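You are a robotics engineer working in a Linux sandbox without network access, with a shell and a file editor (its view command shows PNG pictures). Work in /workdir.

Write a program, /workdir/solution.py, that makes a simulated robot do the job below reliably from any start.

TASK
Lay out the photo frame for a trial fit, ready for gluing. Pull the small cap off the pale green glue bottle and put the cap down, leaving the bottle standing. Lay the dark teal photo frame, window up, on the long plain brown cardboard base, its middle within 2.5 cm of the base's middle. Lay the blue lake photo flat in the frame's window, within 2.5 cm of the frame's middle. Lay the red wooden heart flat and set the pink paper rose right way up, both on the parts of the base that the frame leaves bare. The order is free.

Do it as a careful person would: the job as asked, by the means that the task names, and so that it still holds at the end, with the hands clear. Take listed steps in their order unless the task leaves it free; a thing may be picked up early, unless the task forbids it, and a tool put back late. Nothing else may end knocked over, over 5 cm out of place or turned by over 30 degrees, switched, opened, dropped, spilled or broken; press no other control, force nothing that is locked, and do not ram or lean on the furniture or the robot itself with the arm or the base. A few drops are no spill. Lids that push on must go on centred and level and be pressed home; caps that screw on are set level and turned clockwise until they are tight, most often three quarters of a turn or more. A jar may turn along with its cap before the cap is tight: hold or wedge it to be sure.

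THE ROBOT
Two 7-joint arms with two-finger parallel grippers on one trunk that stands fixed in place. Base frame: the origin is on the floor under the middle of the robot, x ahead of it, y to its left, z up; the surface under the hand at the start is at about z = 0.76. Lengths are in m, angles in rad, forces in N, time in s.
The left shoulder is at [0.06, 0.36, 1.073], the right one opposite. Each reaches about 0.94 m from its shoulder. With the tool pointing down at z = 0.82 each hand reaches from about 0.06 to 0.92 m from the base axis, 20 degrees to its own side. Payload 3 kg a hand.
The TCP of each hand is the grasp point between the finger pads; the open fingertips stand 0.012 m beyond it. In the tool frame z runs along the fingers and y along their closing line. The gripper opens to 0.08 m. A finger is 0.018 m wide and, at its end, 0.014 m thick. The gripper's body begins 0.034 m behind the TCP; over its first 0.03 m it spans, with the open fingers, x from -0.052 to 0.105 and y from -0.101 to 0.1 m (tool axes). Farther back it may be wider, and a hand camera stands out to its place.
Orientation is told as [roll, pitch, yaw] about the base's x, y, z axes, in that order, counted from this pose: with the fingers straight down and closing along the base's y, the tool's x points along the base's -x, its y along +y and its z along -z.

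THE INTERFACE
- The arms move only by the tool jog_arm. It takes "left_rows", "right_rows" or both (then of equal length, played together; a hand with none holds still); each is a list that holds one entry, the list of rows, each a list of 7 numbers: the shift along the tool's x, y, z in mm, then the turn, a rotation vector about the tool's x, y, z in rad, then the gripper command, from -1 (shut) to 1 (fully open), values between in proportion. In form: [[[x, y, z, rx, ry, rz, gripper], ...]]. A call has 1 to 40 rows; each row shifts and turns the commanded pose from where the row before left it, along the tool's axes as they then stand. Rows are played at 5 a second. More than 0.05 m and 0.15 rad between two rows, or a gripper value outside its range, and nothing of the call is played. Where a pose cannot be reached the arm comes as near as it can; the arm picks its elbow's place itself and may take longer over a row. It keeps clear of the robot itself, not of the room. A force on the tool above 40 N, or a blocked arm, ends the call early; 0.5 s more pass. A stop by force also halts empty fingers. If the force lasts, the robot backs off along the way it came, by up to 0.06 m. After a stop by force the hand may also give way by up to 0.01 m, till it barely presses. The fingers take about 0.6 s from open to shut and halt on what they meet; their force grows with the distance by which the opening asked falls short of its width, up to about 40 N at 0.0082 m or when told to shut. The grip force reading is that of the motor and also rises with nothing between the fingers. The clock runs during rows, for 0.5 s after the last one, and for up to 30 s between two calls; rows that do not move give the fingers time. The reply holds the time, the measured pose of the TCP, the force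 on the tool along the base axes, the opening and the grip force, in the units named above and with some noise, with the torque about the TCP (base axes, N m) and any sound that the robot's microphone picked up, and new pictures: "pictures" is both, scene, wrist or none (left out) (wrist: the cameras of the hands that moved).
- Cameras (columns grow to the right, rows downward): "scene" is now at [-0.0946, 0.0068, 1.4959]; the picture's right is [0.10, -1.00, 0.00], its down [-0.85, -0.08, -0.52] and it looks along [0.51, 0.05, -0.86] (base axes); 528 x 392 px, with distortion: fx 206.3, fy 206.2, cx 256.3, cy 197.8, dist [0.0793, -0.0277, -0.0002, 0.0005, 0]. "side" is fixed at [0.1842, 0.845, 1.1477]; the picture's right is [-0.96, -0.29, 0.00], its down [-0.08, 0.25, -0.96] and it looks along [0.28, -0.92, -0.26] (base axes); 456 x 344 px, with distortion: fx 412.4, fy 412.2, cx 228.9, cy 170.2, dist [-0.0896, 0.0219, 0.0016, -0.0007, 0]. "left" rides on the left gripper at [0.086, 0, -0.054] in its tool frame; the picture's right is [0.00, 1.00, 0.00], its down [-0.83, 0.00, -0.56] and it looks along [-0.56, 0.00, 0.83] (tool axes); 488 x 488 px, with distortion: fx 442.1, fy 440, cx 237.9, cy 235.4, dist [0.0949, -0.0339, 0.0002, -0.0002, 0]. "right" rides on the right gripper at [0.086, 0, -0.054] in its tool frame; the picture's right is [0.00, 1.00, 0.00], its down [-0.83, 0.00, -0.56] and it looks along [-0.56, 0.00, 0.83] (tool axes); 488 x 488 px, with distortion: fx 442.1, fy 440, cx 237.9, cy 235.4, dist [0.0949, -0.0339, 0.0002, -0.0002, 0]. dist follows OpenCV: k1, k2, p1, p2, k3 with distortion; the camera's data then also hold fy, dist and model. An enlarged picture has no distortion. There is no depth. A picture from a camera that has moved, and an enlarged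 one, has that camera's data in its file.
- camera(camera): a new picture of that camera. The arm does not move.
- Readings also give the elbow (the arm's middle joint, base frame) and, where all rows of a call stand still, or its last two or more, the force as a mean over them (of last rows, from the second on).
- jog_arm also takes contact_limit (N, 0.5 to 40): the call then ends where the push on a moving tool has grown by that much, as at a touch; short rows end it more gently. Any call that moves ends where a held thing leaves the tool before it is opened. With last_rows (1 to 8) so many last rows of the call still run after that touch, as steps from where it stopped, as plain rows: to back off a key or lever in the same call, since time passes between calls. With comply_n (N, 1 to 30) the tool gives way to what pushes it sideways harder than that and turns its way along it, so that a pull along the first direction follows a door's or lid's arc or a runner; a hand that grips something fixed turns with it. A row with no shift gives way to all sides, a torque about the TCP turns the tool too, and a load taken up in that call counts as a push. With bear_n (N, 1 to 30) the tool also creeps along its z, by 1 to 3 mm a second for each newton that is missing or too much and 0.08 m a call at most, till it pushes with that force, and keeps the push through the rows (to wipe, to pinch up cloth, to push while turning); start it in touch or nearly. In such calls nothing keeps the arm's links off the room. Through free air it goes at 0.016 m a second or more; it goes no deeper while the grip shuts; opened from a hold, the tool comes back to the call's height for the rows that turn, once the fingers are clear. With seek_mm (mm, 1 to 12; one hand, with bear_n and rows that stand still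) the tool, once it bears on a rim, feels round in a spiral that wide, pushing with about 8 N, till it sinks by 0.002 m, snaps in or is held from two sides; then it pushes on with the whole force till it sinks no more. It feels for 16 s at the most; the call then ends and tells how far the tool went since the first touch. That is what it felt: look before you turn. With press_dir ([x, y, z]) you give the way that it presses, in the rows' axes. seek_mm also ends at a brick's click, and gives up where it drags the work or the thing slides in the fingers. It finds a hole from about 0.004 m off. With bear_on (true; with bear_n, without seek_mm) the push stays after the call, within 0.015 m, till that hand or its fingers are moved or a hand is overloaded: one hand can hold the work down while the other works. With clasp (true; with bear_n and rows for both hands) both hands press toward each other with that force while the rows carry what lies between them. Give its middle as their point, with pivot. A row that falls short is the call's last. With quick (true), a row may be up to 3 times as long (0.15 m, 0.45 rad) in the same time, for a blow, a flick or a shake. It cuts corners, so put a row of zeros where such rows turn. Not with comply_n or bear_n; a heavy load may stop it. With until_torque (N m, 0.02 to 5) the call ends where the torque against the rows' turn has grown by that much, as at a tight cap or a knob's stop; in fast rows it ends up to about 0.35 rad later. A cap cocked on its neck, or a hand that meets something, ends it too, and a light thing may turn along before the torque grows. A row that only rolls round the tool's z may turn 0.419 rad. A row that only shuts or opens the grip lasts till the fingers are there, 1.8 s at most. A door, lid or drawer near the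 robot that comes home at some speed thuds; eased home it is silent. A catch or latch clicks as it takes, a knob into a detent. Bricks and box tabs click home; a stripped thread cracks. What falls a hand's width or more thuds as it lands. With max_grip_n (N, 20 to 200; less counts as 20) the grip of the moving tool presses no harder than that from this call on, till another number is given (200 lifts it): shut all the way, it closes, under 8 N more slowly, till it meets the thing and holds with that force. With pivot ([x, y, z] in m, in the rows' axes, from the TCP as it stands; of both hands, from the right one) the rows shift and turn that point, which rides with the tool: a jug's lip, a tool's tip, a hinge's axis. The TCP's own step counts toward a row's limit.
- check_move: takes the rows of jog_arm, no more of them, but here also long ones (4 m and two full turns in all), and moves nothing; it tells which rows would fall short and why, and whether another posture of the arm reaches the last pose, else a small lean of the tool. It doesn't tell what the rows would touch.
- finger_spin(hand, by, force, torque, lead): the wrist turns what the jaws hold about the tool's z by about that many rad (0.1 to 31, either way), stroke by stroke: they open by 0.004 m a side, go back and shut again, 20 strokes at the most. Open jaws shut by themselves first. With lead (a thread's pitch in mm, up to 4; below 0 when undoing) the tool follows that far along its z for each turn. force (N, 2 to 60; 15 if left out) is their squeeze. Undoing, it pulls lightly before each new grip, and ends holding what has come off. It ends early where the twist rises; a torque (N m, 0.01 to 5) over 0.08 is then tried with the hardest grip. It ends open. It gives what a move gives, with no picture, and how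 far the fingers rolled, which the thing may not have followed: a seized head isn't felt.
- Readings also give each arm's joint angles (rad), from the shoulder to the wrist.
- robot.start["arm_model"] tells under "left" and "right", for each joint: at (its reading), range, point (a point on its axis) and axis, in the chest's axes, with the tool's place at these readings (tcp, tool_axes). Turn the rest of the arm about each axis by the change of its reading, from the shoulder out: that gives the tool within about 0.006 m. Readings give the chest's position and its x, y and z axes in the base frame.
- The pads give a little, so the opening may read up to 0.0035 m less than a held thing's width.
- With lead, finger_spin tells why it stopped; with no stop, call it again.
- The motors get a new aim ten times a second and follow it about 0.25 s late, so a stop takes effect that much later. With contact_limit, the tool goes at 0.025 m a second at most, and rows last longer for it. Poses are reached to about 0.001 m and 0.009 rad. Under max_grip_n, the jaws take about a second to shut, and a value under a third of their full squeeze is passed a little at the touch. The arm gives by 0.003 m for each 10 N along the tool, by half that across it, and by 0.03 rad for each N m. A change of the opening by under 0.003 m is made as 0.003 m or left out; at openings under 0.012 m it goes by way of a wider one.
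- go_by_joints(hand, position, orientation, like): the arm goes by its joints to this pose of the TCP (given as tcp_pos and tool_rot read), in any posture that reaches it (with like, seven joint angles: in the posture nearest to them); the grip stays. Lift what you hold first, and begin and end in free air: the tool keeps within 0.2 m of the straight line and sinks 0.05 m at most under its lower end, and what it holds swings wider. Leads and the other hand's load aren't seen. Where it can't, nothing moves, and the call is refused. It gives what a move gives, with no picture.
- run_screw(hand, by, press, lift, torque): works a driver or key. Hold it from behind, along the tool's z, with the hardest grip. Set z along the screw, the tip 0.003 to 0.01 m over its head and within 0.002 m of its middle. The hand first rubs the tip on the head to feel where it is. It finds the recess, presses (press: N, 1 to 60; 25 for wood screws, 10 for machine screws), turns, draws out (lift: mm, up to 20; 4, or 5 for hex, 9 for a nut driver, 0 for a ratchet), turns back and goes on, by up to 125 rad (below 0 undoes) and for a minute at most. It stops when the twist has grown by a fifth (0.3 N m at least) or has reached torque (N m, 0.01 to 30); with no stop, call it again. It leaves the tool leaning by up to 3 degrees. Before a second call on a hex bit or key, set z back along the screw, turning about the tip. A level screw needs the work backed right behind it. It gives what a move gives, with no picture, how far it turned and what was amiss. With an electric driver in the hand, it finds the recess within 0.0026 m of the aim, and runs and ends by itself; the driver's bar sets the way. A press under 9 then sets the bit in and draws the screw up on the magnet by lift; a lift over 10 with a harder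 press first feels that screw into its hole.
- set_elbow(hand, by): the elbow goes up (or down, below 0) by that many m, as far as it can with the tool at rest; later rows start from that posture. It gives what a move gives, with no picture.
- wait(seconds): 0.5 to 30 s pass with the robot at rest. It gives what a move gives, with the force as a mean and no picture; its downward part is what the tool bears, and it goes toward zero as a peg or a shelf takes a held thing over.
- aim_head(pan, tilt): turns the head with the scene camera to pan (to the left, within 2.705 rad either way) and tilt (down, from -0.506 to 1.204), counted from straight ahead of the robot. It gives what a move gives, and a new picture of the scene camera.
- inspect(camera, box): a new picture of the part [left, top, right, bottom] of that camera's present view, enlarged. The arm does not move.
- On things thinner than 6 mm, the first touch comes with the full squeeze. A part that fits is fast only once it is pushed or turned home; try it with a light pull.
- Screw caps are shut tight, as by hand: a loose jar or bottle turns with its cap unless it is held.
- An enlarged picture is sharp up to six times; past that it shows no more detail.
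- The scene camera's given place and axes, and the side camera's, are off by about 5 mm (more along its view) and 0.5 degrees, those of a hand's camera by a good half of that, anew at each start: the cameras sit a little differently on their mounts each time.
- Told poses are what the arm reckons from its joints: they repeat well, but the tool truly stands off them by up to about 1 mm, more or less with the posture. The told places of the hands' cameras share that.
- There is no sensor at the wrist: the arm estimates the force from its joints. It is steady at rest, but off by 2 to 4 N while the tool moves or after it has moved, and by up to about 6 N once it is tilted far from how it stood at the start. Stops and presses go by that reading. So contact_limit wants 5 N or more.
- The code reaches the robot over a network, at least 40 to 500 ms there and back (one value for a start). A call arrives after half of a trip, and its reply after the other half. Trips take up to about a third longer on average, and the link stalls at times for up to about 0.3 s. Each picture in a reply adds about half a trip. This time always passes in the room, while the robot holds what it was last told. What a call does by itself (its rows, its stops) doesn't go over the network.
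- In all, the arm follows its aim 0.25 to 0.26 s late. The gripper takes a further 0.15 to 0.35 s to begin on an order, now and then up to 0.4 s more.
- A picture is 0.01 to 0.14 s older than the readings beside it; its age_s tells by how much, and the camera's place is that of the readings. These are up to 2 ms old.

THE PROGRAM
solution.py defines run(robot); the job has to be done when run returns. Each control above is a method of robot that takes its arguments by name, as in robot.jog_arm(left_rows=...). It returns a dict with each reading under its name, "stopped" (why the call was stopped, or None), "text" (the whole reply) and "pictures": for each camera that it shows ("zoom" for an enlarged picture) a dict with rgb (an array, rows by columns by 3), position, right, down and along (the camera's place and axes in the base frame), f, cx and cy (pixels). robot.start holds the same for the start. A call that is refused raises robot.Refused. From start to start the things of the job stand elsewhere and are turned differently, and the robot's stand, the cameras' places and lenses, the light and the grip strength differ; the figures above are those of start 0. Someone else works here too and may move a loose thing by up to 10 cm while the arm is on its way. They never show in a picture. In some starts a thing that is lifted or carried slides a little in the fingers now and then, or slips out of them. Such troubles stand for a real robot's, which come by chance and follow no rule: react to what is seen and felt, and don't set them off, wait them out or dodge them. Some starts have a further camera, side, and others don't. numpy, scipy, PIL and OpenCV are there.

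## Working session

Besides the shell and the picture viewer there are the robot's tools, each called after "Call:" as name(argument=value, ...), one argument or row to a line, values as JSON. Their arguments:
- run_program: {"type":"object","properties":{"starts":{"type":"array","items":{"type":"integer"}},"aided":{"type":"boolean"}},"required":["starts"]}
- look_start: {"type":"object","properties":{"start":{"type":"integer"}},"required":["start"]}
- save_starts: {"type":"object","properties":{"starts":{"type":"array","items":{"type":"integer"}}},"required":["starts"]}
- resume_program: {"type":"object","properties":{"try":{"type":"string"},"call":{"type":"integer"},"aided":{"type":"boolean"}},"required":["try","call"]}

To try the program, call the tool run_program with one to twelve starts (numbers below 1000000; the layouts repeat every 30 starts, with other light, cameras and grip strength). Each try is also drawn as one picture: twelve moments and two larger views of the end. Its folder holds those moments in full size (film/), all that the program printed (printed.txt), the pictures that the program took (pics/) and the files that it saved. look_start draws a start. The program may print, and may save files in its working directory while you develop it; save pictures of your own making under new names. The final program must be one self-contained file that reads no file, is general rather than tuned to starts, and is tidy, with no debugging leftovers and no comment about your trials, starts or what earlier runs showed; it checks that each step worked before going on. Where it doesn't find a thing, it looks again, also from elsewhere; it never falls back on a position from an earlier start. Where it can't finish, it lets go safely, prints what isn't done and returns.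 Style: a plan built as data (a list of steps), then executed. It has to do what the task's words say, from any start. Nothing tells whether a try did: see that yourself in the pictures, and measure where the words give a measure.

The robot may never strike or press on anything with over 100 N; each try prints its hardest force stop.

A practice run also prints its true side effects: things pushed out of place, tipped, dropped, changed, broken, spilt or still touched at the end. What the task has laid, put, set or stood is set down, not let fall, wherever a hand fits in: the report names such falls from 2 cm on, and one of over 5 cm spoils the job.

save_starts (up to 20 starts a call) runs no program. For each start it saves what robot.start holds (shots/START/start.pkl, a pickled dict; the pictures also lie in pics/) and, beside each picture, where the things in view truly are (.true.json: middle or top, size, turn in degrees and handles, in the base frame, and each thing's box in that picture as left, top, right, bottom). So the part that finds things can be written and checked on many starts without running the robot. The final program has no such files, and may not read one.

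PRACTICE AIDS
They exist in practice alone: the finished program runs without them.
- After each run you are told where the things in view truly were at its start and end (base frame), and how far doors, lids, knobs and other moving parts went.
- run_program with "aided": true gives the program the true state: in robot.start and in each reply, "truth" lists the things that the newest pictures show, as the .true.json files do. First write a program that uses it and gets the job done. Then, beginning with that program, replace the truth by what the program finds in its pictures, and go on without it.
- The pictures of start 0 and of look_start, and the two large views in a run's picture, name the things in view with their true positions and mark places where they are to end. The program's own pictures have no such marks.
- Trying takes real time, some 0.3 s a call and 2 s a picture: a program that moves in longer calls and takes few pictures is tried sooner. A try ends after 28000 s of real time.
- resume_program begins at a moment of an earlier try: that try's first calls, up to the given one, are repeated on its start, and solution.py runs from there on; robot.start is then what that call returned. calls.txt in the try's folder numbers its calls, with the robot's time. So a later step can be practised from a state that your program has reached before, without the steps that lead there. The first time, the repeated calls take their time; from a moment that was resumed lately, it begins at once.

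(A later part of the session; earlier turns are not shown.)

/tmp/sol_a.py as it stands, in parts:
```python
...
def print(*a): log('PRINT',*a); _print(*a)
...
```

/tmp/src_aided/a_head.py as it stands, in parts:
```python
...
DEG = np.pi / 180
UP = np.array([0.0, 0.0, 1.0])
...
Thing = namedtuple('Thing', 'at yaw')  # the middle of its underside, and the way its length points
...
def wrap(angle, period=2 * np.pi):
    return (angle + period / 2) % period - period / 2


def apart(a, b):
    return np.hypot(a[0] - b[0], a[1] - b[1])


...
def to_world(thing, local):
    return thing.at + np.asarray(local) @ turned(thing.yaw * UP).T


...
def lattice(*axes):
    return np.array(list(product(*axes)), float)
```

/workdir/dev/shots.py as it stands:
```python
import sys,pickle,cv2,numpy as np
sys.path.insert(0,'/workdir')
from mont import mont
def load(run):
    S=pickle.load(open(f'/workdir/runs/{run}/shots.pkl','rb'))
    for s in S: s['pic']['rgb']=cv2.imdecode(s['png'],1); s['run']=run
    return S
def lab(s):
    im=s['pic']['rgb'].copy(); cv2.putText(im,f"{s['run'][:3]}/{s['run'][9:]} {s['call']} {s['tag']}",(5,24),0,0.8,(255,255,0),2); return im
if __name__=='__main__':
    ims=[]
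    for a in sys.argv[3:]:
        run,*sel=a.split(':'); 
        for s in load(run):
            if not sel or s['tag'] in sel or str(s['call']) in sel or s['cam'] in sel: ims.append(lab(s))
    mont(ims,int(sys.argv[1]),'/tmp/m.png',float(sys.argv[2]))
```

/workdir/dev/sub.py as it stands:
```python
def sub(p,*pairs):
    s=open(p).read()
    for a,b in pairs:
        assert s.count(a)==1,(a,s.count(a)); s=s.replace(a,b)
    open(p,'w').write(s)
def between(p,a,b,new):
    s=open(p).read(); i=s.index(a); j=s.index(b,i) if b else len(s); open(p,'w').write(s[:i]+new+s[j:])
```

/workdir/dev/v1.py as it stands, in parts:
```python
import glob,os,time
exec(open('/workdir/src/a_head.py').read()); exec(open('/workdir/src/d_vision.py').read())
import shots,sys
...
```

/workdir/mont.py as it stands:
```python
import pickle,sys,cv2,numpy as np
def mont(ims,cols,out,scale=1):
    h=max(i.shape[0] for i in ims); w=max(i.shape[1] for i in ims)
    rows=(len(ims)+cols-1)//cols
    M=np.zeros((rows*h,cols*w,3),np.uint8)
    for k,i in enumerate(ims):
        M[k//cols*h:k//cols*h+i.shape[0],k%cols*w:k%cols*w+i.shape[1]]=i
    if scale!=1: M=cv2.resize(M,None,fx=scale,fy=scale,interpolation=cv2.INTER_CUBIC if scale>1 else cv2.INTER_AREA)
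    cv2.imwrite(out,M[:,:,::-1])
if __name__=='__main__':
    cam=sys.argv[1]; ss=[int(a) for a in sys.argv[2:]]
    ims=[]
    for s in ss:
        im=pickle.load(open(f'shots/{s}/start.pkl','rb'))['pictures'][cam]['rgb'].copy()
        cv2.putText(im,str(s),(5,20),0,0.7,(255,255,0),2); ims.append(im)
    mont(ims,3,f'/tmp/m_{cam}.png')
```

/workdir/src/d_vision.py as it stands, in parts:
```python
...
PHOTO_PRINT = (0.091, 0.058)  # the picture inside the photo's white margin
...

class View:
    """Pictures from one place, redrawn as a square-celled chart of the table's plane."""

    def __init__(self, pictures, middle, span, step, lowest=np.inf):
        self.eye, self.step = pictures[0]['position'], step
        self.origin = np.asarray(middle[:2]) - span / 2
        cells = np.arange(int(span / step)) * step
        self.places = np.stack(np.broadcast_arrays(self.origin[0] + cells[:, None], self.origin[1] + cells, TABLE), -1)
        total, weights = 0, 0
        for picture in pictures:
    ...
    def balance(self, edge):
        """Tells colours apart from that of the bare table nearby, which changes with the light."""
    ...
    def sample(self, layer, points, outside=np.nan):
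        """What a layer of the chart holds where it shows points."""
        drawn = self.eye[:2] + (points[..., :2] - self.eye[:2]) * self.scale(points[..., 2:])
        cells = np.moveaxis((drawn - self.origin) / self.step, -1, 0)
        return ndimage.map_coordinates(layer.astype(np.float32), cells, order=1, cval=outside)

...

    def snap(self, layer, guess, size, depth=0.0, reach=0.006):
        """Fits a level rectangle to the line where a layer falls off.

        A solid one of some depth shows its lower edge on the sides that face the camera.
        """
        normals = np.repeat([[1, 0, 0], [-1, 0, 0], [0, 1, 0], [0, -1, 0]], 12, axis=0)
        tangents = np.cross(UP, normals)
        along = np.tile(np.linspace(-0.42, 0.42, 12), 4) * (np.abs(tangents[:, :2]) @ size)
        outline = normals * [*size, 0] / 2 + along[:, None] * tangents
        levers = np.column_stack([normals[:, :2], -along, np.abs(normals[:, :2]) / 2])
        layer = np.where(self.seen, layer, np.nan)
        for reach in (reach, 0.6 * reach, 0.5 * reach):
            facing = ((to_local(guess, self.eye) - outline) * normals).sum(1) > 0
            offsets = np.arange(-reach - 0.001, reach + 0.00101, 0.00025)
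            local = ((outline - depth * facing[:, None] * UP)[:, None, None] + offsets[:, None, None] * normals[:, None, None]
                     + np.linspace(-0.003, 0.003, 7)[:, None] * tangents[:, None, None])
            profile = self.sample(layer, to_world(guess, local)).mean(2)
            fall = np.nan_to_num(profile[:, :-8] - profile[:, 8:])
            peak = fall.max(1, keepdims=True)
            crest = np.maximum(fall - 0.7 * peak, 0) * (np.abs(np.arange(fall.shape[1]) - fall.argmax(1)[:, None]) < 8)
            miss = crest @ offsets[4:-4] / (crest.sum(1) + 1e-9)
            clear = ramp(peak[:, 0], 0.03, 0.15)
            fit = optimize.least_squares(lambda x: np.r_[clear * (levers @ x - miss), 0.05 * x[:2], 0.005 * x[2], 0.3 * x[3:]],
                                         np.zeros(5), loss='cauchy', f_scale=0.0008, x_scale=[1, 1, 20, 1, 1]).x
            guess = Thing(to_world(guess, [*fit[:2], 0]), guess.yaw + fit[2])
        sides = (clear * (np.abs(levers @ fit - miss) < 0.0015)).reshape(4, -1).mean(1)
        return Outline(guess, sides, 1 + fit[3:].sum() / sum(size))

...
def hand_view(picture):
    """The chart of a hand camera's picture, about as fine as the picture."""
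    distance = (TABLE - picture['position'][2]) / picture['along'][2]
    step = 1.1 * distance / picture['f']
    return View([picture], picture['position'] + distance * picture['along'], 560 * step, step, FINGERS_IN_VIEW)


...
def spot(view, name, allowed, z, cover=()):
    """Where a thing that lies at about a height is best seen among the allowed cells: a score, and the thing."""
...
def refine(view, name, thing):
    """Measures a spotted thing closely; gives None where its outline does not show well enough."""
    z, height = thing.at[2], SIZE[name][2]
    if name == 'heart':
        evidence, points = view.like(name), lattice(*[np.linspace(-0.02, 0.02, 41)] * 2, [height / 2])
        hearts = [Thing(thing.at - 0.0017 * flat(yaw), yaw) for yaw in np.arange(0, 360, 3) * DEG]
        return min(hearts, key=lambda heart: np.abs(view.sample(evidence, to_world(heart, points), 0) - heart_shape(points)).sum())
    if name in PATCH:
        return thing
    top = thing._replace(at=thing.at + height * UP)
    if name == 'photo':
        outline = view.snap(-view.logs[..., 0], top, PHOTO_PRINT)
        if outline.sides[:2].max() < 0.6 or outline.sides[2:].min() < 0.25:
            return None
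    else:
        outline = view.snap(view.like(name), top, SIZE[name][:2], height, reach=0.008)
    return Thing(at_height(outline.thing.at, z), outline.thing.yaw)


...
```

```bash
cd /workdir && grep -v '^  ' runs/014_start8/log.txt | cut -c1-220; echo; grep -v '^  ' runs/014_start2/log.txt | cut -c1-220
```

```text
STEP look over the table 0
 survey frame 0.91 [0.4538 0.1075 0.76  ] 0.0 err [-5.2  1.5  0. ] 0.0
 survey base 0.89 [ 0.5645 -0.1711  0.76  ] 168.0 err [-6.5  6.9  0. ] 2.0
 survey photo 0.73 [ 0.6464 -0.0065  0.76  ] 6.0 err [-3.6  3.7  0. ] -0.8
 survey heart 0.87 [ 0.7331 -0.2971  0.76  ] 0.0 err [-10.9   5.9   0. ] 114.0
 survey rose 0.73 [ 0.4969 -0.3011  0.76  ] 0.0 err [-6.1  9.9  0. ] -0.0
 survey bottle 0.67 [0.7677 0.1724 0.76  ] 0.0 err [-15.3  -0.6   0. ] 0.0
STEP true the cameras 7
 see 10 frame 0.93 [0.4604 0.11   0.76  ] 0.2 err [1.4 4.  0. ] 0.2
 window [-0.9 -1.1] [1. 1. 1. 1.] 0.971 play -inf
 see 14 frame 0.93 [0.4578 0.1039 0.76  ] 0.4 err [-1.2 -2.1  0. ] 0.4
 window [-1.1 -1.1] [1. 1. 1. 1.] 0.977 play -inf
 trued [ 0.8 -1.4 -5.9] [ 5.4 -0.7  0. ]
STEP hold the bottle 14
 see 16 bottle 0.77 [0.7792 0.1737 0.76  ] 0.0 err [-3.8  0.7  0. ] 0.0
 see 18 bottle 0.80 [0.7786 0.1765 0.76  ] 0.0 err [-4.4  3.5  0. ] 0.0
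 see 20 bottle 0.96 [0.7812 0.1735 0.76  ] 0.0 err [-1.8  0.5  0. ] 0.0
STEP pull the cap off and put it down 25
 see 27 bottle 0.76 [0.5038 0.2968 0.76  ] 0.0 err [-0.2 -1.2  0. ] 0.0
STEP lay the frame on the base 37
 see 39 base 0.89 [ 0.5749 -0.1813  0.76  ] 166.3 err [ 3.9 -3.3  0. ] 0.3
 see 41 frame 0.94 [0.4599 0.1062 0.76  ] 0.3 err [0.9 0.2 0. ] 0.3
 window [-1.4 -0.8] [1. 1. 1. 1.] 0.999 play -inf
PRINT Trying to lay the frame on the base: the right hand did not get there: stopped in row 2 (right hand): the held thing left the tool; the commanded pose is now the measured one.
STEP lay the photo in the window 49
 edge 0.2744 -> 0.2727
 see 53 photo 0.59 [ 0.6502 -0.0093  0.76  ] 7.2 err [0.2 1.  0. ] 0.3
 see 58 photo 0.48 [ 0.6489 -0.0097  0.76  ] 6.9 err [-1.1 -0.2  0. ] -0.2
 see 63 frame 0.93 [ 0.579  -0.1855  0.77  ] 255.6 err [2.  0.5 0. ] 0.6
 window [-1.7 -1.1] [0.9 1.  0.9 1. ] 1.004 play -inf
 see 65 photo 0.48 [0.29   0.0182 0.76  ] 0.2 err [0.5 0.9 1. ] -0.1
 see 76 frame 0.64 [ 0.5785 -0.1861  0.77  ] 255.6 err [ 1.5 -0.1  0. ] 0.6
 see 76 photo 0.54 [ 0.5799 -0.1877  0.774 ] -103.8 err [0.4 2.3 0. ] 0.5
 window [-1.7 -1.1] [0.9 1.  0.9 1. ] 1.004 play -0.3
STEP lay the heart on the base 76
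 see 78 heart 0.91 [ 0.7457 -0.3047  0.76  ] 243.0 err [ 1.7 -1.7  0. ] -3.0
 see 90 frame 0.59 [ 0.5774 -0.1851  0.77  ] 255.2 err [0.4 0.9 0. ] 0.2
 see 90 base 0.66 [ 0.5716 -0.1793  0.76  ] 166.4 err [ 0.6 -1.3  0. ] 0.4
 see 90 heart 0.88 [ 0.6596 -0.2017  0.77  ] 186.0 err [-1.4  0.3  0. ] 0.0
STEP set the rose on the base 90
 see 92 rose 0.81 [ 0.5046 -0.3121  0.76  ] 0.0 err [ 1.6 -1.1  0. ] -0.0
 see 103 frame 0.58 [ 0.5772 -0.1852  0.77  ] 255.2 err [0.2 0.8 0. ] 0.2
 see 103 base 0.63 [ 0.5714 -0.1795  0.76  ] 166.3 err [ 0.4 -1.5  0. ] 0.3
 see 103 heart 0.88 [ 0.6595 -0.2019  0.77  ] 186.0 err [-1.5  0.1  0. ] 0.0
 see 103 rose 0.78 [ 0.4904 -0.1607  0.77  ] 0.0 err [ 1.4 -0.7  0. ] -0.0
STEP stand the bottle back in its place 103
 see 109 bottle 0.38 [0.7879 0.1646 0.76  ] 0.0 err [ 5.9 -7.4  0. ] 0.0
STEP take the hands clear 109
PRINT All done.

STEP look over the table 0
 survey frame 0.94 [0.4656 0.001  0.76  ] 0.0 err [-3.4 -1.   0. ] 0.0
 survey base 0.92 [ 0.6427 -0.1954  0.76  ] 96.0 err [-1.3 -1.4  0. ] -1.0
 survey photo 0.76 [ 0.751  -0.0076  0.76  ] 6.0 err [1.  2.7 0. ] -0.8
 survey heart 0.93 [ 0.8212 -0.2457  0.76  ] 0.0 err [ 4.2 -1.7  0. ] 41.0
 survey rose 0.84 [ 0.5508 -0.3954  0.76  ] 0.0 err [1.8 1.6 0. ] 0.0
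 survey bottle 0.82 [0.8525 0.0408 0.76  ] 0.0 err [-6.5  2.8  0. ] -0.0
STEP true the cameras 7
 see 10 frame 0.95 [ 4.681e-01 -3.000e-04  7.600e-01] 0.3 err [-0.9 -2.3  0. ] 0.3
 window [-0.5 -1.1] [0.9 1.  1.  1. ] 1.006 play -inf
 see 14 frame 0.96 [0.4698 0.0053 0.76  ] -0.2 err [0.8 3.3 0. ] -0.2
 window [-0.7 -1.3] [1. 1. 1. 1.] 1.012 play -inf
 trued [1.4 0.8 2. ] [3.3 1.5 0. ]
STEP hold the bottle 14
 see 16 bottle 0.81 [0.8605 0.038  0.76  ] 0.0 err [1.5 0.  0. ] -0.0
 see 18 bottle 0.66 [0.8621 0.036  0.76  ] 0.0 err [ 3.1 -2.   0. ] -0.0
 see 20 bottle 0.75 [0.8615 0.0367 0.76  ] 0.0 err [ 2.5 -1.3  0. ] -0.0
STEP pull the cap off and put it down 25
 see 27 bottle 0.76 [0.5047 0.3008 0.76  ] 0.0 err [ 2.7 -1.2  0. ] -0.0
STEP lay the frame on the base 37
 see 39 base 0.96 [ 0.6438 -0.1958  0.76  ] 97.2 err [-0.2 -1.8  0. ] 0.2
 see 41 frame 0.91 [0.4691 0.0022 0.76  ] 0.3 err [0.1 0.2 0. ] 0.3
 window [-1.  -0.9] [0.9 1.  1.  1. ] 1.002 play -inf
PRINT Trying to lay the frame on the base: the right hand did not get there: stopped in row 17 (right hand): the held thing left the tool; the commanded pose is now the measured one.
 see 50 frame 0.91 [ 0.5939 -0.1243  0.77  ] 3.6 err [-0.1  1.7  0. ] -0.4
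 see 50 base 0.82 [ 0.644  -0.1922  0.76  ] 97.4 err [-0.   1.8  0. ] 0.4
 see 52 frame 0.90 [ 0.5942 -0.1257  0.77  ] 4.6 err [0.2 0.3 0. ] 0.6
 window [-1.2 -1.1] [0.9 1.  1.  1. ] 1.011 play -inf
 see 65 frame 0.94 [ 0.6426 -0.1916  0.77  ] 6.7 err [0.6 0.4 0. ] -0.3
 see 65 base 0.78 [ 0.6424 -0.1951  0.76  ] 97.3 err [-1.6 -1.1  0. ] 0.3
STEP lay the photo in the window 65
 edge 0.3728 -> 0.3725
 see 69 photo 0.66 [ 0.752  -0.0095  0.76  ] 6.9 err [2.  0.8 0. ] 0.1
 see 74 photo 0.28 [ 0.7515 -0.0087  0.76  ] 6.8 err [1.5 0.8 0. ] -0.3
 see 79 frame 0.92 [ 0.6426 -0.1918  0.77  ] 6.8 err [0.6 0.2 0. ] -0.2
 window [-0.6 -0.9] [1.  1.  1.  0.9] 1.008 play -inf
 see 81 photo 0.63 [0.387  0.0211 0.76  ] 0.3 err [1.5 0.8 1. ] 0.6
 see 92 frame 0.65 [ 0.6425 -0.1919  0.77  ] 6.8 err [0.5 0.1 0. ] -0.2
 see 92 photo 0.48 NONE
 window [-0.6 -0.9] [1.  1.  1.  0.9] 1.008 play -inf
 see 94 frame 0.62 [ 0.6428 -0.1921  0.77  ] 6.9 err [ 0.8 -0.1  0. ] -0.1
 see 94 photo 0.50 NONE
 window [-0.6 -0.9] [1.  1.  1.  0.9] 1.008 play -inf
 see 96 frame 0.59 [ 0.6427 -0.1918  0.77  ] 6.9 err [0.7 0.2 0. ] -0.1
 window [-1.3  1. ] [1.  1.  1.  0.8] 0.989 play -inf
 survey photo 0.75 [ 0.6409 -0.1947  0.774 ] 6.0 err [5.9 1.3 0. ] -1.1
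 see 105 photo 0.36 NONE
 see 107 photo 0.37 NONE
 survey photo 0.75 [ 0.6409 -0.1947  0.774 ] 6.0 err [5.9 1.3 0. ] -1.1
 see 117 photo 0.53 NONE
 see 121 photo 0.39 NONE
 survey photo 0.29 [ 0.6961 -0.182   0.78  ] 12.0 err [61.1 14.   6. ] 4.9
 see 131 photo 0.60 NONE
 see 133 photo 0.31 [ 0.634  -0.1961  0.774 ] 6.7 err [-1.  -0.1  0. ] -0.4
 see 135 photo 0.38 [ 0.635 -0.196  0.774] 7.1 err [-0. -0.  0.] -0.1
 see 140 photo 0.21 NONE
PRINT PRESS CHECK FAILED ['photo'] [0. 0. 0.]
 see 144 frame 0.57 [ 0.6428 -0.192   0.77  ] 6.8 err [ 0.8 -0.   0. ] -0.2
 see 144 photo 0.44 [ 0.6405 -0.1915  0.774 ] 6.6 err [-0.5  0.   0. ] 0.1
 window [-1.3  1. ] [1.  1.  1.  0.8] 0.989 play 2.7
STEP lay the heart on the base 144
 see 146 heart 0.89 [ 0.8193 -0.2448  0.76  ] 321.0 err [ 2.3 -0.8  0. ] 2.0
 see 148 heart 0.93 [ 0.819 -0.245  0.76 ] 315.0 err [ 2. -1.  0.] -4.0
 see 159 frame 0.61 [ 0.6441 -0.1909  0.77  ] 6.3 err [1.1 1.1 0. ] 0.3
 see 159 base 0.71 [ 0.6473 -0.1946  0.76  ] 96.9 err [ 2.3 -0.6  0. ] -0.1
 see 159 heart 0.91 [ 0.6345 -0.1063  0.77  ] 309.0 err [3.5 0.7 0. ] -3.0
STEP set the rose on the base 159
 see 161 rose 0.82 [ 0.5502 -0.3972  0.76  ] 0.0 err [ 1.2 -0.2  0. ] 0.0
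 see 172 frame 0.62 [ 0.6436 -0.1903  0.77  ] 6.1 err [0.6 1.7 0. ] 0.1
 see 172 base 0.66 [ 0.6455 -0.1935  0.76  ] 97.0 err [0.5 0.5 0. ] 0.0
 see 172 heart 0.93 [ 0.6336 -0.1054  0.77  ] 312.0 err [2.6 1.6 0. ] 0.0
 see 172 rose 0.77 [ 0.6579 -0.2771  0.77  ] 0.0 err [1.9 0.9 0. ] 0.0
STEP stand the bottle back in its place 172
 see 181 bottle 0.34 NONE
PRINT Trying to stand the bottle back in its place: the bottle does not show where it was stood.
 survey bottle 0.49 [0.8492 0.0449 0.76  ] 0.0 err [7.2 3.9 0. ] -0.0
 see 191 bottle 0.78 [0.8475 0.0413 0.76  ] 0.0 err [5.5 0.3 0. ] -0.0
 see 193 bottle 0.54 [0.8505 0.0419 0.76  ] 0.0 err [8.5 0.9 0. ] -0.0
 see 195 bottle 0.00 NONE
PRINT Trying to stand the bottle back in its place: the bottle is no longer where it was seen.
 survey bottle 0.51 [0.8487 0.0449 0.76  ] 0.0 err [6.7 3.9 0. ] -0.0
 see 204 bottle 0.77 [0.8478 0.0412 0.76  ] 0.0 err [5.8 0.2 0. ] -0.0
 see 206 bottle 0.52 [0.851  0.0423 0.76  ] 0.0 err [9.  1.3 0. ] -0.0
 see 208 bottle 0.00 NONE
PRINT Trying to stand the bottle back in its place: the bottle is no longer where it was seen.
 survey bottle 0.51 [0.8486 0.0449 0.76  ] 0.0 err [6.6 3.9 0. ] -0.0
 see 217 bottle 0.78 [0.8475 0.0411 0.76  ] 0.0 err [5.5 0.1 0. ] -0.0
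 see 219 bottle 0.52 [0.8507 0.042  0.76  ] 0.0 err [8.7 1.  0. ] -0.0
 see 221 bottle 0.00 NONE
PRINT Trying to stand the bottle back in its place: the bottle is no longer where it was seen.
 survey bottle 0.51 [0.8486 0.0449 0.76  ] 0.0 err [6.6 3.9 0. ] -0.0
 see 230 bottle 0.81 [0.8474 0.0411 0.76  ] 0.0 err [5.4 0.1 0. ] -0.0
 see 232 bottle 0.52 [0.8511 0.042  0.76  ] 0.0 err [9.1 1.  0. ] -0.0
 see 234 bottle 0.00 NONE
PRINT Trying to stand the bottle back in its place: the bottle is no longer where it was seen.
 survey bottle 0.51 [0.8486 0.0449 0.76  ] 0.0 err [6.6 3.9 0. ] -0.0
 see 243 bottle 0.81 [0.8474 0.0412 0.76  ] 0.0 err [5.4 0.2 0. ] -0.0
 see 245 bottle 0.51 [0.8513 0.042  0.76  ] 0.0 err [9.3 1.  0. ] -0.0
 see 247 bottle 0.00 NONE
PRINT Trying to stand the bottle back in its place: the bottle is no longer where it was seen.
STEP take the hands clear 248
PRINT Not done: stand the bottle back in its place.
```

```bash
cd /workdir/dev && python3 shots.py 5 0.65 014_start2:74:92:94:105:107:117:121:131:140:144 014_start8:58:76:90 014_start3:photo && echo ok
```

```text
ok
```

View /tmp/m.png

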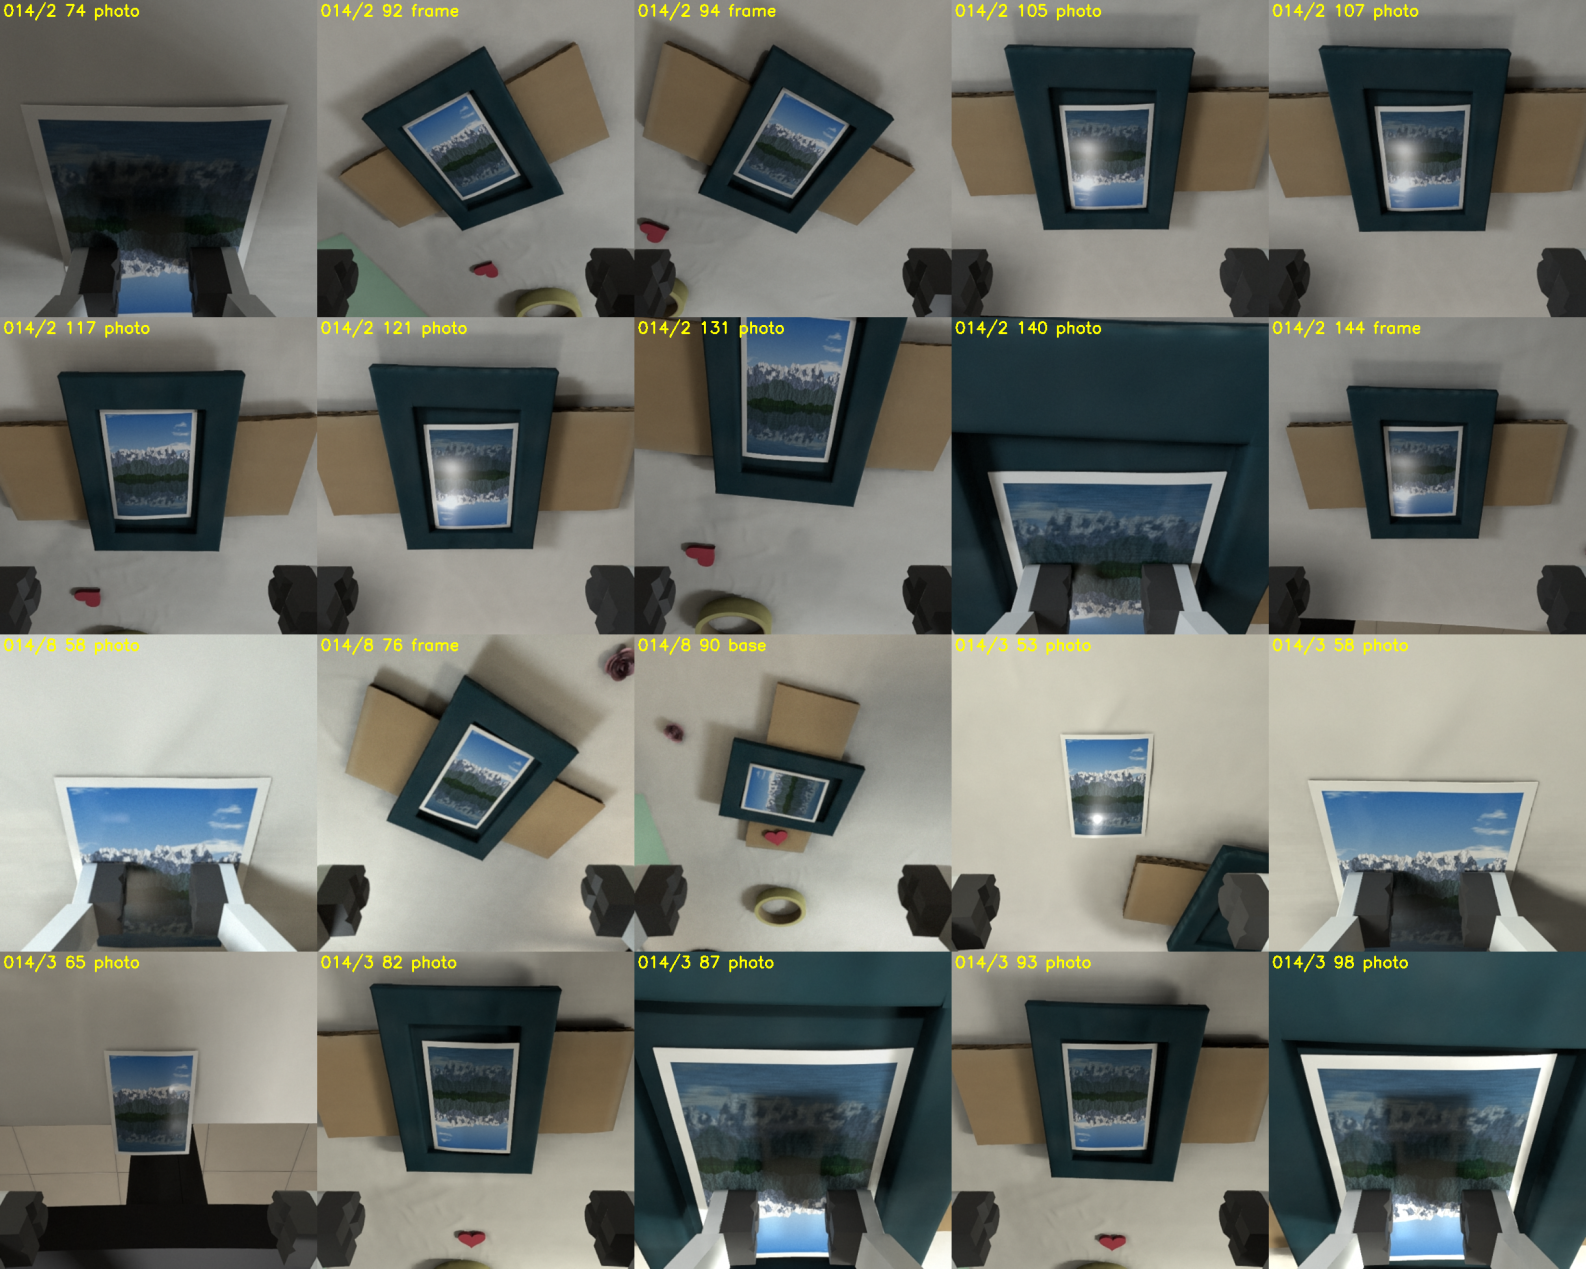

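```bash
cd /workdir && for s in 3 5 6 12; do echo == $s; grep -v '^  ' runs/014_start$s/log.txt | sed -n '/STEP lay the photo/,/STEP lay the heart/p' | cut -c1-150; done; sed -n '/STEP lay the photo/,/STEP lay the heart/p' runs/014_start3/log.txt | grep '^  ' | cut -c1-170
```

```text
== 3
STEP lay the photo in the window 49
 edge 0.3737 -> 0.3707
 see 53 photo 0.71 [ 0.7482 -0.1105  0.76  ] 7.1 err [-1.8 -0.2  0. ] 0.3
 see 58 photo 0.50 NONE
PRINT PRESS CHECK FAILED ['photo'] [0. 0. 0.]
 see 63 frame 0.95 [ 0.6291 -0.2591  0.77  ] -5.6 err [-0.9  0.9  0. ] -0.6
 window [-1.3 -0.6] [0.9 1.  1.  1. ] 1.006 play -inf
 see 65 photo 0.53 [0.3859 0.0236 0.76  ] -0.5 err [-2.1 -0.9  1. ] 0.1
 see 80 frame 0.64 [ 0.6317 -0.2602  0.77  ] -5.9 err [-1.3 -0.2  0. ] 0.1
 see 80 photo 0.61 [ 0.6394 -0.2568  0.774 ] -5.7 err [2.7 1.2 0. ] -0.4
 window [-1.3 -0.6] [0.9 1.  1.  1. ] 1.006 play -1.9
 see 82 photo 0.53 [ 0.6393 -0.2582  0.774 ] -5.6 err [ 2.5 -0.2  0. ] -0.3
 see 87 photo 0.30 NONE
PRINT PRESS CHECK FAILED ['photo'] [0. 0. 0.]
 see 91 frame 0.65 [ 0.6307 -0.2608  0.77  ] -6.1 err [-2.3 -0.8  0. ] -0.1
 see 91 photo 0.48 [ 0.6278 -0.2642  0.774 ] -5.2 err [ 0.1 -0.7  0. ] 0.2
 window [-1.3 -0.6] [0.9 1.  1.  1. ] 1.006 play -0.9
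 see 93 photo 0.50 [ 0.6281 -0.264   0.774 ] -5.2 err [ 0.4 -0.5  0. ] 0.1
 see 98 photo 0.33 NONE
PRINT PRESS CHECK FAILED ['photo'] [0. 0. 0.]
 see 102 frame 0.65 [ 0.6309 -0.2606  0.77  ] -6.1 err [-2.1 -0.6  0. ] -0.1
 see 102 photo 0.55 [ 0.6278 -0.262   0.774 ] -6.1 err [ 0.3 -0.7  0. ] 0.2
 window [-1.3 -0.6] [0.9 1.  1.  1. ] 1.006 play 1.9
STEP lay the heart on the base 102
== 5
STEP lay the photo in the window 53
 edge 0.4221 -> 0.4224
 see 59 photo 0.66 [ 0.7997 -0.0595  0.76  ] 6.8 err [-0.3  0.5  0. ] -0.3
 see 64 photo 0.53 [ 0.8048 -0.0572  0.76  ] 6.6 err [4.  2.3 0. ] -0.5
 see 69 frame 0.95 [ 0.7126 -0.2352  0.77  ] -77.8 err [ 0.6 -0.2  0. ] -0.8
 window [-2.  -1.1] [0.9 1.  1.  1. ] 1.0 play -inf
 see 71 photo 0.42 [0.4399 0.0188 0.76  ] 0.5 err [0.4 1.3 1. ] -0.1
 see 83 frame 0.66 [ 0.7127 -0.235   0.77  ] -77.8 err [ 0.7 -0.   0. ] -0.8
 see 83 photo 0.54 [ 0.7118 -0.2386  0.774 ] -77.8 err [0.3 0.1 0. ] -0.4
 window [-2.  -1.1] [0.9 1.  1.  1. ] 1.0 play 1.7
STEP lay the heart on the base 83
== 6
STEP lay the photo in the window 87
 edge 0.4263 -> 0.4226
 see 92 photo 0.65 [ 0.8001 -0.0611  0.76  ] 6.9 err [ 0.1 -0.9  0. ] 0.0
 see 97 photo 0.53 NONE
PRINT PRESS CHECK FAILED ['photo'] [0. 0. 0.]
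 see 102 frame 0.97 [ 0.6859 -0.2131  0.77  ] -185.3 err [ 1.9 -0.1  0. ] -0.3
 window [-0.7 -1.5] [0.9 1.  1.  1. ] 1.0 play -inf
 see 104 photo 0.46 [0.4402 0.0204 0.76  ] -0.0 err [0.4 0.4 1. ] -0.0
 see 115 frame 0.59 [ 0.6864 -0.2141  0.77  ] -185.2 err [ 2.4 -1.1  0. ] -0.2
 see 115 photo 0.31 NONE
 window [-0.7 -1.5] [0.9 1.  1.  1. ] 1.0 play -inf
 see 117 frame 0.63 [ 0.6862 -0.2136  0.77  ] -185.1 err [ 2.2 -0.6  0. ] -0.1
 see 117 photo 0.58 [ 0.695  -0.2105  0.774 ] -5.0 err [2.8 0.5 0. ] -0.3
 window [-0.7 -1.5] [0.9 1.  1.  1. ] 1.0 play -0.9
 see 119 photo 0.45 [ 0.6954 -0.2108  0.774 ] -5.0 err [3.2 0.2 0. ] -0.2
 see 124 photo 0.01 NONE
PRINT PRESS CHECK FAILED ['photo'] [0. 0. 0.]
 see 128 frame 0.64 [ 0.6858 -0.2139  0.77  ] -185.1 err [1.8 0.1 0. ] -0.1
 see 128 photo 0.59 [ 0.6866 -0.2134  0.774 ] -5.4 err [ 3.1 -0.1  0. ] -0.4
 window [-0.7 -1.5] [0.9 1.  1.  1. ] 1.0 play 1.8
STEP lay the heart on the base 128
== 12
STEP lay the photo in the window 50
 edge 0.3723 -> 0.3713
 see 54 photo 0.53 [ 0.7482 -0.1106  0.76  ] 7.1 err [-1.8 -0.4  0. ] 0.3
 see 59 photo 0.50 NONE
PRINT PRESS CHECK FAILED ['photo'] [0. 0. 0.]
 see 64 frame 0.89 [ 0.6317 -0.2614  0.77  ] -4.3 err [-0.3 -0.4  0. ] 0.7
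 window [-1.5 -1. ] [0.9 1.  1.  1. ] 1.001 play -inf
 see 66 photo 0.50 [0.3871 0.0197 0.76  ] 0.3 err [-1.1 -0.3  1. ] 0.3
 see 81 frame 0.64 [ 0.6316 -0.2616  0.77  ] -4.0 err [-0.4 -0.6  0. ] 1.0
 see 81 photo 0.53 [ 0.6345 -0.2614  0.774 ] -3.8 err [-1.   0.1  0. ] 0.3
 window [-1.5 -1. ] [0.9 1.  1.  1. ] 1.001 play 1.4
STEP lay the heart on the base 81
  50 t=114.1 jog r n=19 p=[0.4345, 0.0185, 0.9269] F=[0.7, 0.8, -0.2] op=0.0796 
  52 t=117.7 jog r n=10 p=[0.7912, -0.105, 0.8901] F=[-0.2, 1.2, -0.1] op=0.0796 
  54 t=120.8 jog r n=7 p=[0.7554, -0.1101, 0.7842] F=[1.5, 0.7, 0.3] op=0.0237 
  55 t=124.5 jog r n=17 p=[0.7548, -0.1101, 0.773] F=[0.4, 0.3, 1.6] op=0.0237 stopped in row 14 (right hand): the force on the tool changed by as much as was asked; the 
  56 t=125.6 jog r n=1 p=[0.7546, -0.1106, 0.7756] F=[-0.2, 0.9, 0.3] op=0.0237 
  57 t=127.7 jog r n=9 p=[0.7556, -0.1107, 0.7732] F=[1.8, 1.2, 2.1] op=0.0237 stopped in row 6 (right hand): the force on the tool changed by as much as was asked; the c
  59 t=137.2 jog r n=40 p=[0.4781, 0.011, 0.7732] F=[2.5, 0.7, 4.1] op=0.0239 
  60 t=140.2 jog r n=11 p=[0.3925, 0.0228, 0.7731] F=[2.8, 0.1, 5.0] op=0.0239 
  61 t=141.9 jog r n=4 p=[0.392, 0.0219, 0.8014] F=[1.0, 0.5, -0.2] op=0.0237 
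  62 t=145.2 jog r n=12 p=[0.6591, -0.3105, 0.9352] F=[1.7, 1.3, 0.5] op=0.0801 
  64 t=149.0 jog r n=11 p=[0.4274, 0.0209, 0.8877] F=[-0.5, 0.4, 0.2] op=0.0801 
  66 t=151.2 jog r n=3 p=[0.4278, 0.0202, 0.9693] F=[0.3, 0.9, 0.3] op=0.0801 
  67 t=154.6 go_ r n=0 p=[0.3208, 0.024, 0.9698] F=[1.5, 1.9, -0.2] op=0.0801 
  68 t=156.4 jog r n=5 p=[0.3211, 0.0241, 0.8359] F=[0.8, -0.8, 0.7] op=0.0801 
  69 t=158.9 jog r n=8 p=[0.3668, 0.0234, 0.7818] F=[2.4, -0.1, 0.8] op=0.0801 
  70 t=161.2 jog r n=7 p=[0.3717, 0.0236, 0.811] F=[1.9, -0.2, 0.6] op=0.0801 
  71 t=163.6 jog r n=4 p=[0.3717, 0.0236, 0.8108] F=[2.0, -0.2, 0.6] op=0.0016 
  72 t=170.2 jog r n=29 p=[0.6157, -0.2568, 0.8706] F=[2.2, 1.1, 0.0] op=0.0016 
  73 t=172.3 jog r n=6 p=[0.6157, -0.2586, 0.8451] F=[0.4, 0.2, 0.8] op=0.0016 
  74 t=174.1 jog r n=2 p=[0.6156, -0.2586, 0.845] F=[1.0, 0.9, 0.8] op=0.0296 
  75 t=177.4 jog r n=12 p=[0.5985, -0.2564, 0.8088] F=[2.2, -2.1, -0.3] op=0.0296 
  76 t=180.6 jog r n=12 p=[0.5855, -0.2549, 0.8476] F=[1.1, 0.8, -0.5] op=0.0296 
  77 t=182.3 jog r n=4 p=[0.5852, -0.2544, 0.9701] F=[3.0, 0.1, -0.1] op=0.0801 
  78 t=187.8 go_ r n=0 p=[0.5747, -0.2848, 0.9702] F=[1.5, 1.0, 0.5] op=0.0801 
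  79 t=189.0 jog r n=2 p=[0.5735, -0.2839, 0.9361] F=[0.7, 0.8, 1.4] op=0.0801 
  81 t=191.4 jog r n=4 p=[0.6026, -0.2533, 0.9022] F=[1.7, -0.2, 0.8] op=0.0801 
  83 t=194.3 jog r n=7 p=[0.6456, -0.2589, 0.7994] F=[1.3, 0.4, 0.5] op=0.0239 
  84 t=198.1 jog r n=18 p=[0.6458, -0.2579, 0.7872] F=[0.6, 1.3, 1.5] op=0.0239 stopped in row 15 (right hand): the force on the tool changed by as much as was asked; the
  85 t=199.2 jog r n=1 p=[0.6459, -0.2579, 0.7893] F=[-0.4, 0.0, 0.9] op=0.0239 
  86 t=201.4 jog r n=9 p=[0.6459, -0.2579, 0.7873] F=[0.2, 1.0, 0.8] op=0.0239 stopped in row 7 (right hand): the force on the tool changed by as much as was asked; the c
  88 t=203.2 jog r n=2 p=[0.637, -0.2617, 0.7869] F=[3.0, 1.6, 4.6] op=0.0239 
  89 t=204.9 jog r n=4 p=[0.6364, -0.2617, 0.8153] F=[0.4, 0.7, 0.5] op=0.0239 
  90 t=207.1 jog r n=4 p=[0.5716, -0.2539, 0.9356] F=[0.5, 0.5, 0.1] op=0.0801 
  92 t=209.0 jog r n=1 p=[0.5902, -0.2608, 0.9029] F=[1.0, 1.2, 0.2] op=0.0801 
  94 t=212.0 jog r n=7 p=[0.6348, -0.265, 0.799] F=[1.8, 1.2, -0.1] op=0.0244 
  95 t=215.3 jog r n=17 p=[0.6353, -0.2642, 0.7872] F=[0.3, 1.5, 1.0] op=0.0244 stopped in row 12 (right hand): the force on the tool changed by as much as was asked; the
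  96 t=216.5 jog r n=2 p=[0.6351, -0.2643, 0.7892] F=[0.8, 1.6, 0.2] op=0.0244 
  97 t=218.5 jog r n=9 p=[0.6355, -0.264, 0.7871] F=[1.7, 1.5, 2.5] op=0.0244 stopped in row 5 (right hand): the force on the tool changed by as much as was asked; the co
  99 t=220.2 jog r n=1 p=[0.6348, -0.2622, 0.7871] F=[1.4, 0.6, 2.2] op=0.0244 
  100 t=221.8 jog r n=4 p=[0.6354, -0.262, 0.8161] F=[0.2, 1.1, 0.2] op=0.0244 
  101 t=224.0 jog r n=4 p=[0.5698, -0.2542, 0.9349] F=[-0.3, 0.9, 0.3] op=0.0798 
```

```bash
cd /workdir && cp -r src /tmp/src_014 && cat > /tmp/ed.py <<'EOF'
import sys; sys.path.insert(0,'/workdir/dev')
from sub import *
V='/workdir/src/d_vision.py'
sub(V,
('''class View:
''','''def rectangle(size, count=12):
    """Points along the ends and the long sides of a level rectangle, their outward normals and their tangents."""
    normals = np.repeat([[1, 0, 0], [-1, 0, 0], [0, 1, 0], [0, -1, 0]], count, axis=0)
    tangents = np.cross(UP, normals)
    along = np.tile(np.linspace(-0.42, 0.42, count), 4)[:, None]
    return (normals / 2 + along * tangents) * [*size, 0], normals, tangents


class View:
'''),
('''    def snap(self, layer, guess, size, depth=0.0, reach=0.006):
''','''    def shake(self, layer, guess, size):
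        """Shifts and turns a level rectangle to where a layer falls off across most of its outline."""
        outline, normals, _ = rectangle(size)
        shifts = lattice(np.arange(-20, 21), np.arange(-7, 8), [0]) * 0.0015
        layer, found = np.where(self.seen, layer, np.nan), []
        for turn in np.arange(-9, 10, 1.5) * DEG:
            start = guess._replace(yaw=guess.yaw + turn)
            inner, outer = (self.sample(layer, to_world(start, shifts[:, None] + outline + offset * normals))
                            for offset in (-0.0015, 0.0015))
            scores = np.nan_to_num(inner - outer).clip(0, 0.3).mean(1)
            found.append((scores.max(), start._replace(at=to_world(start, shifts[scores.argmax()]))))
        return max(found, key=lambda item: item[0])[1]

    def snap(self, layer, guess, size, depth=0.0, reach=0.006):
'''),
('''        normals = np.repeat([[1, 0, 0], [-1, 0, 0], [0, 1, 0], [0, -1, 0]], 12, axis=0)
        tangents = np.cross(UP, normals)
        along = np.tile(np.linspace(-0.42, 0.42, 12), 4) * (np.abs(tangents[:, :2]) @ size)
        outline = normals * [*size, 0] / 2 + along[:, None] * tangents
        levers = np.column_stack([normals[:, :2], -along, np.abs(normals[:, :2]) / 2])
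''','''        outline, normals, tangents = rectangle(size)
        levers = np.column_stack([normals[:, :2], -(outline * tangents).sum(1), np.abs(normals[:, :2]) / 2])
'''),
('''        sides = (clear * (np.abs(levers @ fit - miss) < 0.0015)).reshape(4, -1).mean(1)
''','''        in_view = np.isfinite(profile).all(1).reshape(4, -1).sum(1)
        sides = (clear * (np.abs(levers @ fit - miss) < 0.0015)).reshape(4, -1).sum(1) / np.maximum(in_view, 4)
'''),
('''        outline = view.snap(-view.logs[..., 0], top, PHOTO_PRINT)
        if outline.sides[:2].max() < 0.6 or outline.sides[2:].min() < 0.25:
''','''        darkness = -view.logs[..., 0]
        outline = view.snap(darkness, view.shake(darkness, top, PHOTO_PRINT), PHOTO_PRINT, reach=0.004)
        view.outline = outline
        if outline.sides[:2].max() < 0.6 or outline.sides[2:].min() < 0.4:
'''))
EOF
python3 /tmp/ed.py
cat > dev/w1.py <<'EOF'
import glob,os,time,sys
exec(open('/workdir/src/a_head.py').read()); exec(open('/workdir/src/d_vision.py').read())
import shots
sys.path.insert(0,'/workdir'); from mont import mont
np.set_printoptions(precision=2,suppress=True,linewidth=170)
def arr(s):
    p={k:(np.array(v) if isinstance(v,list) else v) for k,v in s['pic'].items() if v is not None}
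    p['position']=p['position']+s.get('error',0); return p
def err(n,t,T):
    if t is None: return '   NONE          '
    return '%5.1f %5.1f %5.1f'%(*(1000*(t.at-T.at)[:2]), wrap(t.yaw-T.yaw,2*np.pi if n=='heart' else np.pi)/DEG*(n not in('rose','bottle')))
def each(pat,*tags):
    for r in sorted(glob.glob('/workdir/runs/'+pat)):
        if not os.path.exists(r+'/shots.pkl'): continue
        for s in shots.load(os.path.basename(r)):
            if s['tag'] in tags:
                s['T']={k:Thing(*v) for k,v in s['truth'].items() if v}; s['K']={k:Thing(*v) for k,v in s.get('known',{}).items()}
                s['id']=f"{s['run'][:3]}/{s['run'][9:]:3} {s['call']:3} {s['cam'][0]}"
                yield s
if __name__=='__main__':
  for s in each('014*','photo','frame'):
    T=s['T']
    if s['tag']=='frame' and apart(T['photo'].at,T['frame'].at)>0.05: continue
    t=time.time(); v=hand_view(arr(s)).balance(s['edge']); n='photo'
    z=s['K'].get(n,T[n]).at[2]
    close=v.eye[2]<0.87
    if close: sc,th=0,s['K'][n]
    else: sc,th=spot(v,n,v.seen,z)
    r=th and refine(v,n,th)
    print(s['id'],'close' if close else '     ',f'{sc:.2f}',err(n,th,T[n]),'->',err(n,r,T[n]),v.outline.sides,'%.3f'%v.outline.scale,round(time.time()-t,1))
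EOF
cd dev && python3 w1.py
```

```text
014/12   54 r       0.53  -0.2   1.3  -0.8 ->  -1.8  -0.4   0.3 [1. 1. 1. 1.] 0.989 0.3
014/12   59 r close 0.00  -1.8  -0.4   0.3 ->  -2.3  -0.9   0.0 [1.   0.   0.75 0.75] 0.998 0.2
014/12   66 r       0.50  -1.8  -0.6   0.0 ->  -1.1  -0.3   0.3 [1. 1. 1. 1.] 0.980 0.3
014/12   81 r       0.53  -1.7  -0.1   4.1 ->  -1.0   0.2   0.3 [1.   1.   0.83 1.  ] 0.987 0.3
014/2    69 r       0.66   3.4   1.5  -0.8 ->   2.0   0.8   0.1 [1. 1. 1. 1.] 0.993 0.2
014/2    74 r close 0.00   2.0   0.0  -0.2 ->   1.5   0.8  -0.3 [0. 1. 1. 1.] 0.998 0.1
014/2    81 r       0.63   1.1   0.2   0.3 ->   1.5   0.8   0.6 [1. 1. 1. 1.] 0.988 0.2
014/2    92 r       0.48 -32.1 -12.1  82.9 ->    NONE           [0.67 1.   1.   0.22] 1.013 0.2
014/2    94 r       0.50 -31.6 -13.9  70.9 ->    NONE           [0.5  0.78 1.   0.25] 0.952 0.2
014/2    96 r       0.43   1.0  -0.8  -1.1 ->  -0.4   0.5  -0.1 [1.   0.84 1.   0.99] 0.993 0.3
014/2   105 r       0.36 -38.5 -26.9  52.9 ->    NONE           [0.2  0.42 0.25 0.36] 1.016 0.2
014/2   107 r       0.37 -36.7 -23.8  58.9 ->    NONE           [0.74 0.04 0.37 0.11] 0.999 0.2
014/2   117 r       0.53 -31.6  -9.7  82.9 ->    NONE           [0.67 1.   1.   0.28] 1.017 0.2
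014/2   121 r       0.39 -36.1 -23.8  58.9 ->    NONE           [0.88 0.05 0.25 0.06] 0.990 0.2
014/2   131 r       0.60 -42.9  -7.5   4.9 -> -21.4  -2.2  -0.1 [0.73 0.   1.   1.  ] 0.983 0.2
014/2   133 r       0.31   4.7  -3.9  -1.1 ->   3.6   1.2  -0.6 [1.   0.   0.53 1.12] 0.985 0.2
014/2   135 r       0.38  -0.1   1.9  -7.1 ->  -0.0  -0.0  -0.1 [1.   1.   0.98 1.  ] 0.993 0.2
014/2   140 r close 0.00  -0.3  -1.0   0.6 ->  15.3   1.7  -2.2 [1.   0.   0.8  0.88] 0.996 0.2
014/2   144 r       0.44  -2.2  -1.6  -6.5 ->  -0.5   0.0   0.1 [1.   1.   0.83 1.  ] 0.993 0.2
014/3    53 r       0.71  -1.4  -0.2  -0.8 ->  -1.8  -0.2   0.3 [1. 1. 1. 1.] 0.990 0.2
014/3    58 r close 0.00  -2.5   0.0   0.0 ->  -2.8  -0.2  -0.3 [1.   0.   1.   0.75] 1.000 0.2
014/3    65 r       0.53  -2.2  -1.0   0.6 ->  -2.1  -0.9   0.1 [1. 1. 1. 1.] 0.983 0.2
014/3    80 r       0.61   4.3   1.5  -0.7 ->   2.7   1.2  -0.3 [1.   0.92 1.   1.  ] 1.014 0.2
014/3    82 r       0.53   2.3   2.8  -0.7 ->   2.5  -0.2  -0.3 [1.   0.83 1.   1.  ] 1.007 0.2
014/3    87 r close 0.00   2.5   1.6  -0.0 -> -14.0   1.3  -0.7 [0.   1.   0.88 0.88] 1.003 0.2
014/3    91 r       0.48   0.6  -2.5  -0.7 ->   0.1  -0.7   0.2 [1. 1. 1. 1.] 0.986 0.3
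014/3    93 r       0.50   0.4  -0.1  -0.7 ->   0.4  -0.5   0.1 [1. 1. 1. 1.] 0.989 0.2
014/3    98 r close 0.00  -0.4  -1.2  -0.2 ->  -5.9  -0.5  -1.8 [0. 1. 1. 1.] 1.002 0.2
014/3   102 r       0.55   0.7   0.6  -5.8 ->   0.3  -0.7   0.2 [1.   1.   1.   0.98] 0.985 0.2
014/5    59 r       0.66   0.9   1.3  -1.1 ->  -0.3   0.5  -0.3 [1. 1. 1. 1.] 0.991 0.3
014/5    64 r close 0.00  -1.1   0.0  -0.3 ->  -1.2   1.7  -0.6 [1. 0. 1. 1.] 1.002 0.2
014/5    71 r       0.42   1.7   0.9  -0.6 ->   0.4   1.3  -0.1 [1. 1. 1. 1.] 0.984 0.2
014/5    83 r       0.54  -0.8  -1.3  -0.5 ->   0.3   0.1  -0.4 [1.   1.   0.98 1.  ] 0.984 0.2
014/6    92 r       0.65  -0.2   0.1  -0.8 ->   0.1  -0.9   0.0 [1. 1. 1. 1.] 0.984 0.2
014/6    97 r close 0.00  -0.4  -1.1   0.3 ->  -0.5  -1.8  -0.1 [1.   0.   0.75 0.75] 0.996 0.2
014/6   104 r       0.46  -0.1   1.8   0.0 ->   0.4   0.4  -0.0 [1. 1. 1. 1.] 0.977 0.2
014/6   115 r       0.31  26.1   3.6 -43.3 ->    NONE           [0.35 0.18 0.29 0.25] 0.997 0.2
014/6   117 r       0.58   2.8  -1.2   4.7 ->   2.8   0.5  -0.3 [1.   1.   0.92 1.  ] 0.985 0.2
014/6   119 r       0.45   2.8  -3.4   4.7 ->   3.2   0.2  -0.2 [1.   1.   0.93 1.  ] 0.987 0.2
014/6   124 r close 0.00   2.7   0.2  -0.2 ->  -2.3   1.3  -0.4 [0. 1. 1. 1.] 0.998 0.2
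014/6   128 r       0.59   5.3  -1.7  -1.0 ->   3.1  -0.1  -0.4 [1. 1. 1. 1.] 0.984 0.2
014/8    53 r       0.59  -0.6  -0.4  -0.8 ->   0.2   1.0   0.3 [1. 1. 1. 1.] 0.986 0.3
014/8    58 r close 0.00   0.2   0.2   0.1 ->  -1.1  -0.2  -0.2 [1. 0. 1. 1.] 1.000 0.2
014/8    65 r       0.48   2.0  -0.1  -0.3 ->   0.5   0.9  -0.1 [1. 1. 1. 1.] 0.979 0.2
014/8    76 r       0.54   0.7   1.3   2.3 ->   0.3   2.2   0.5 [0.75 1.   1.   1.  ] 0.985 0.3
```

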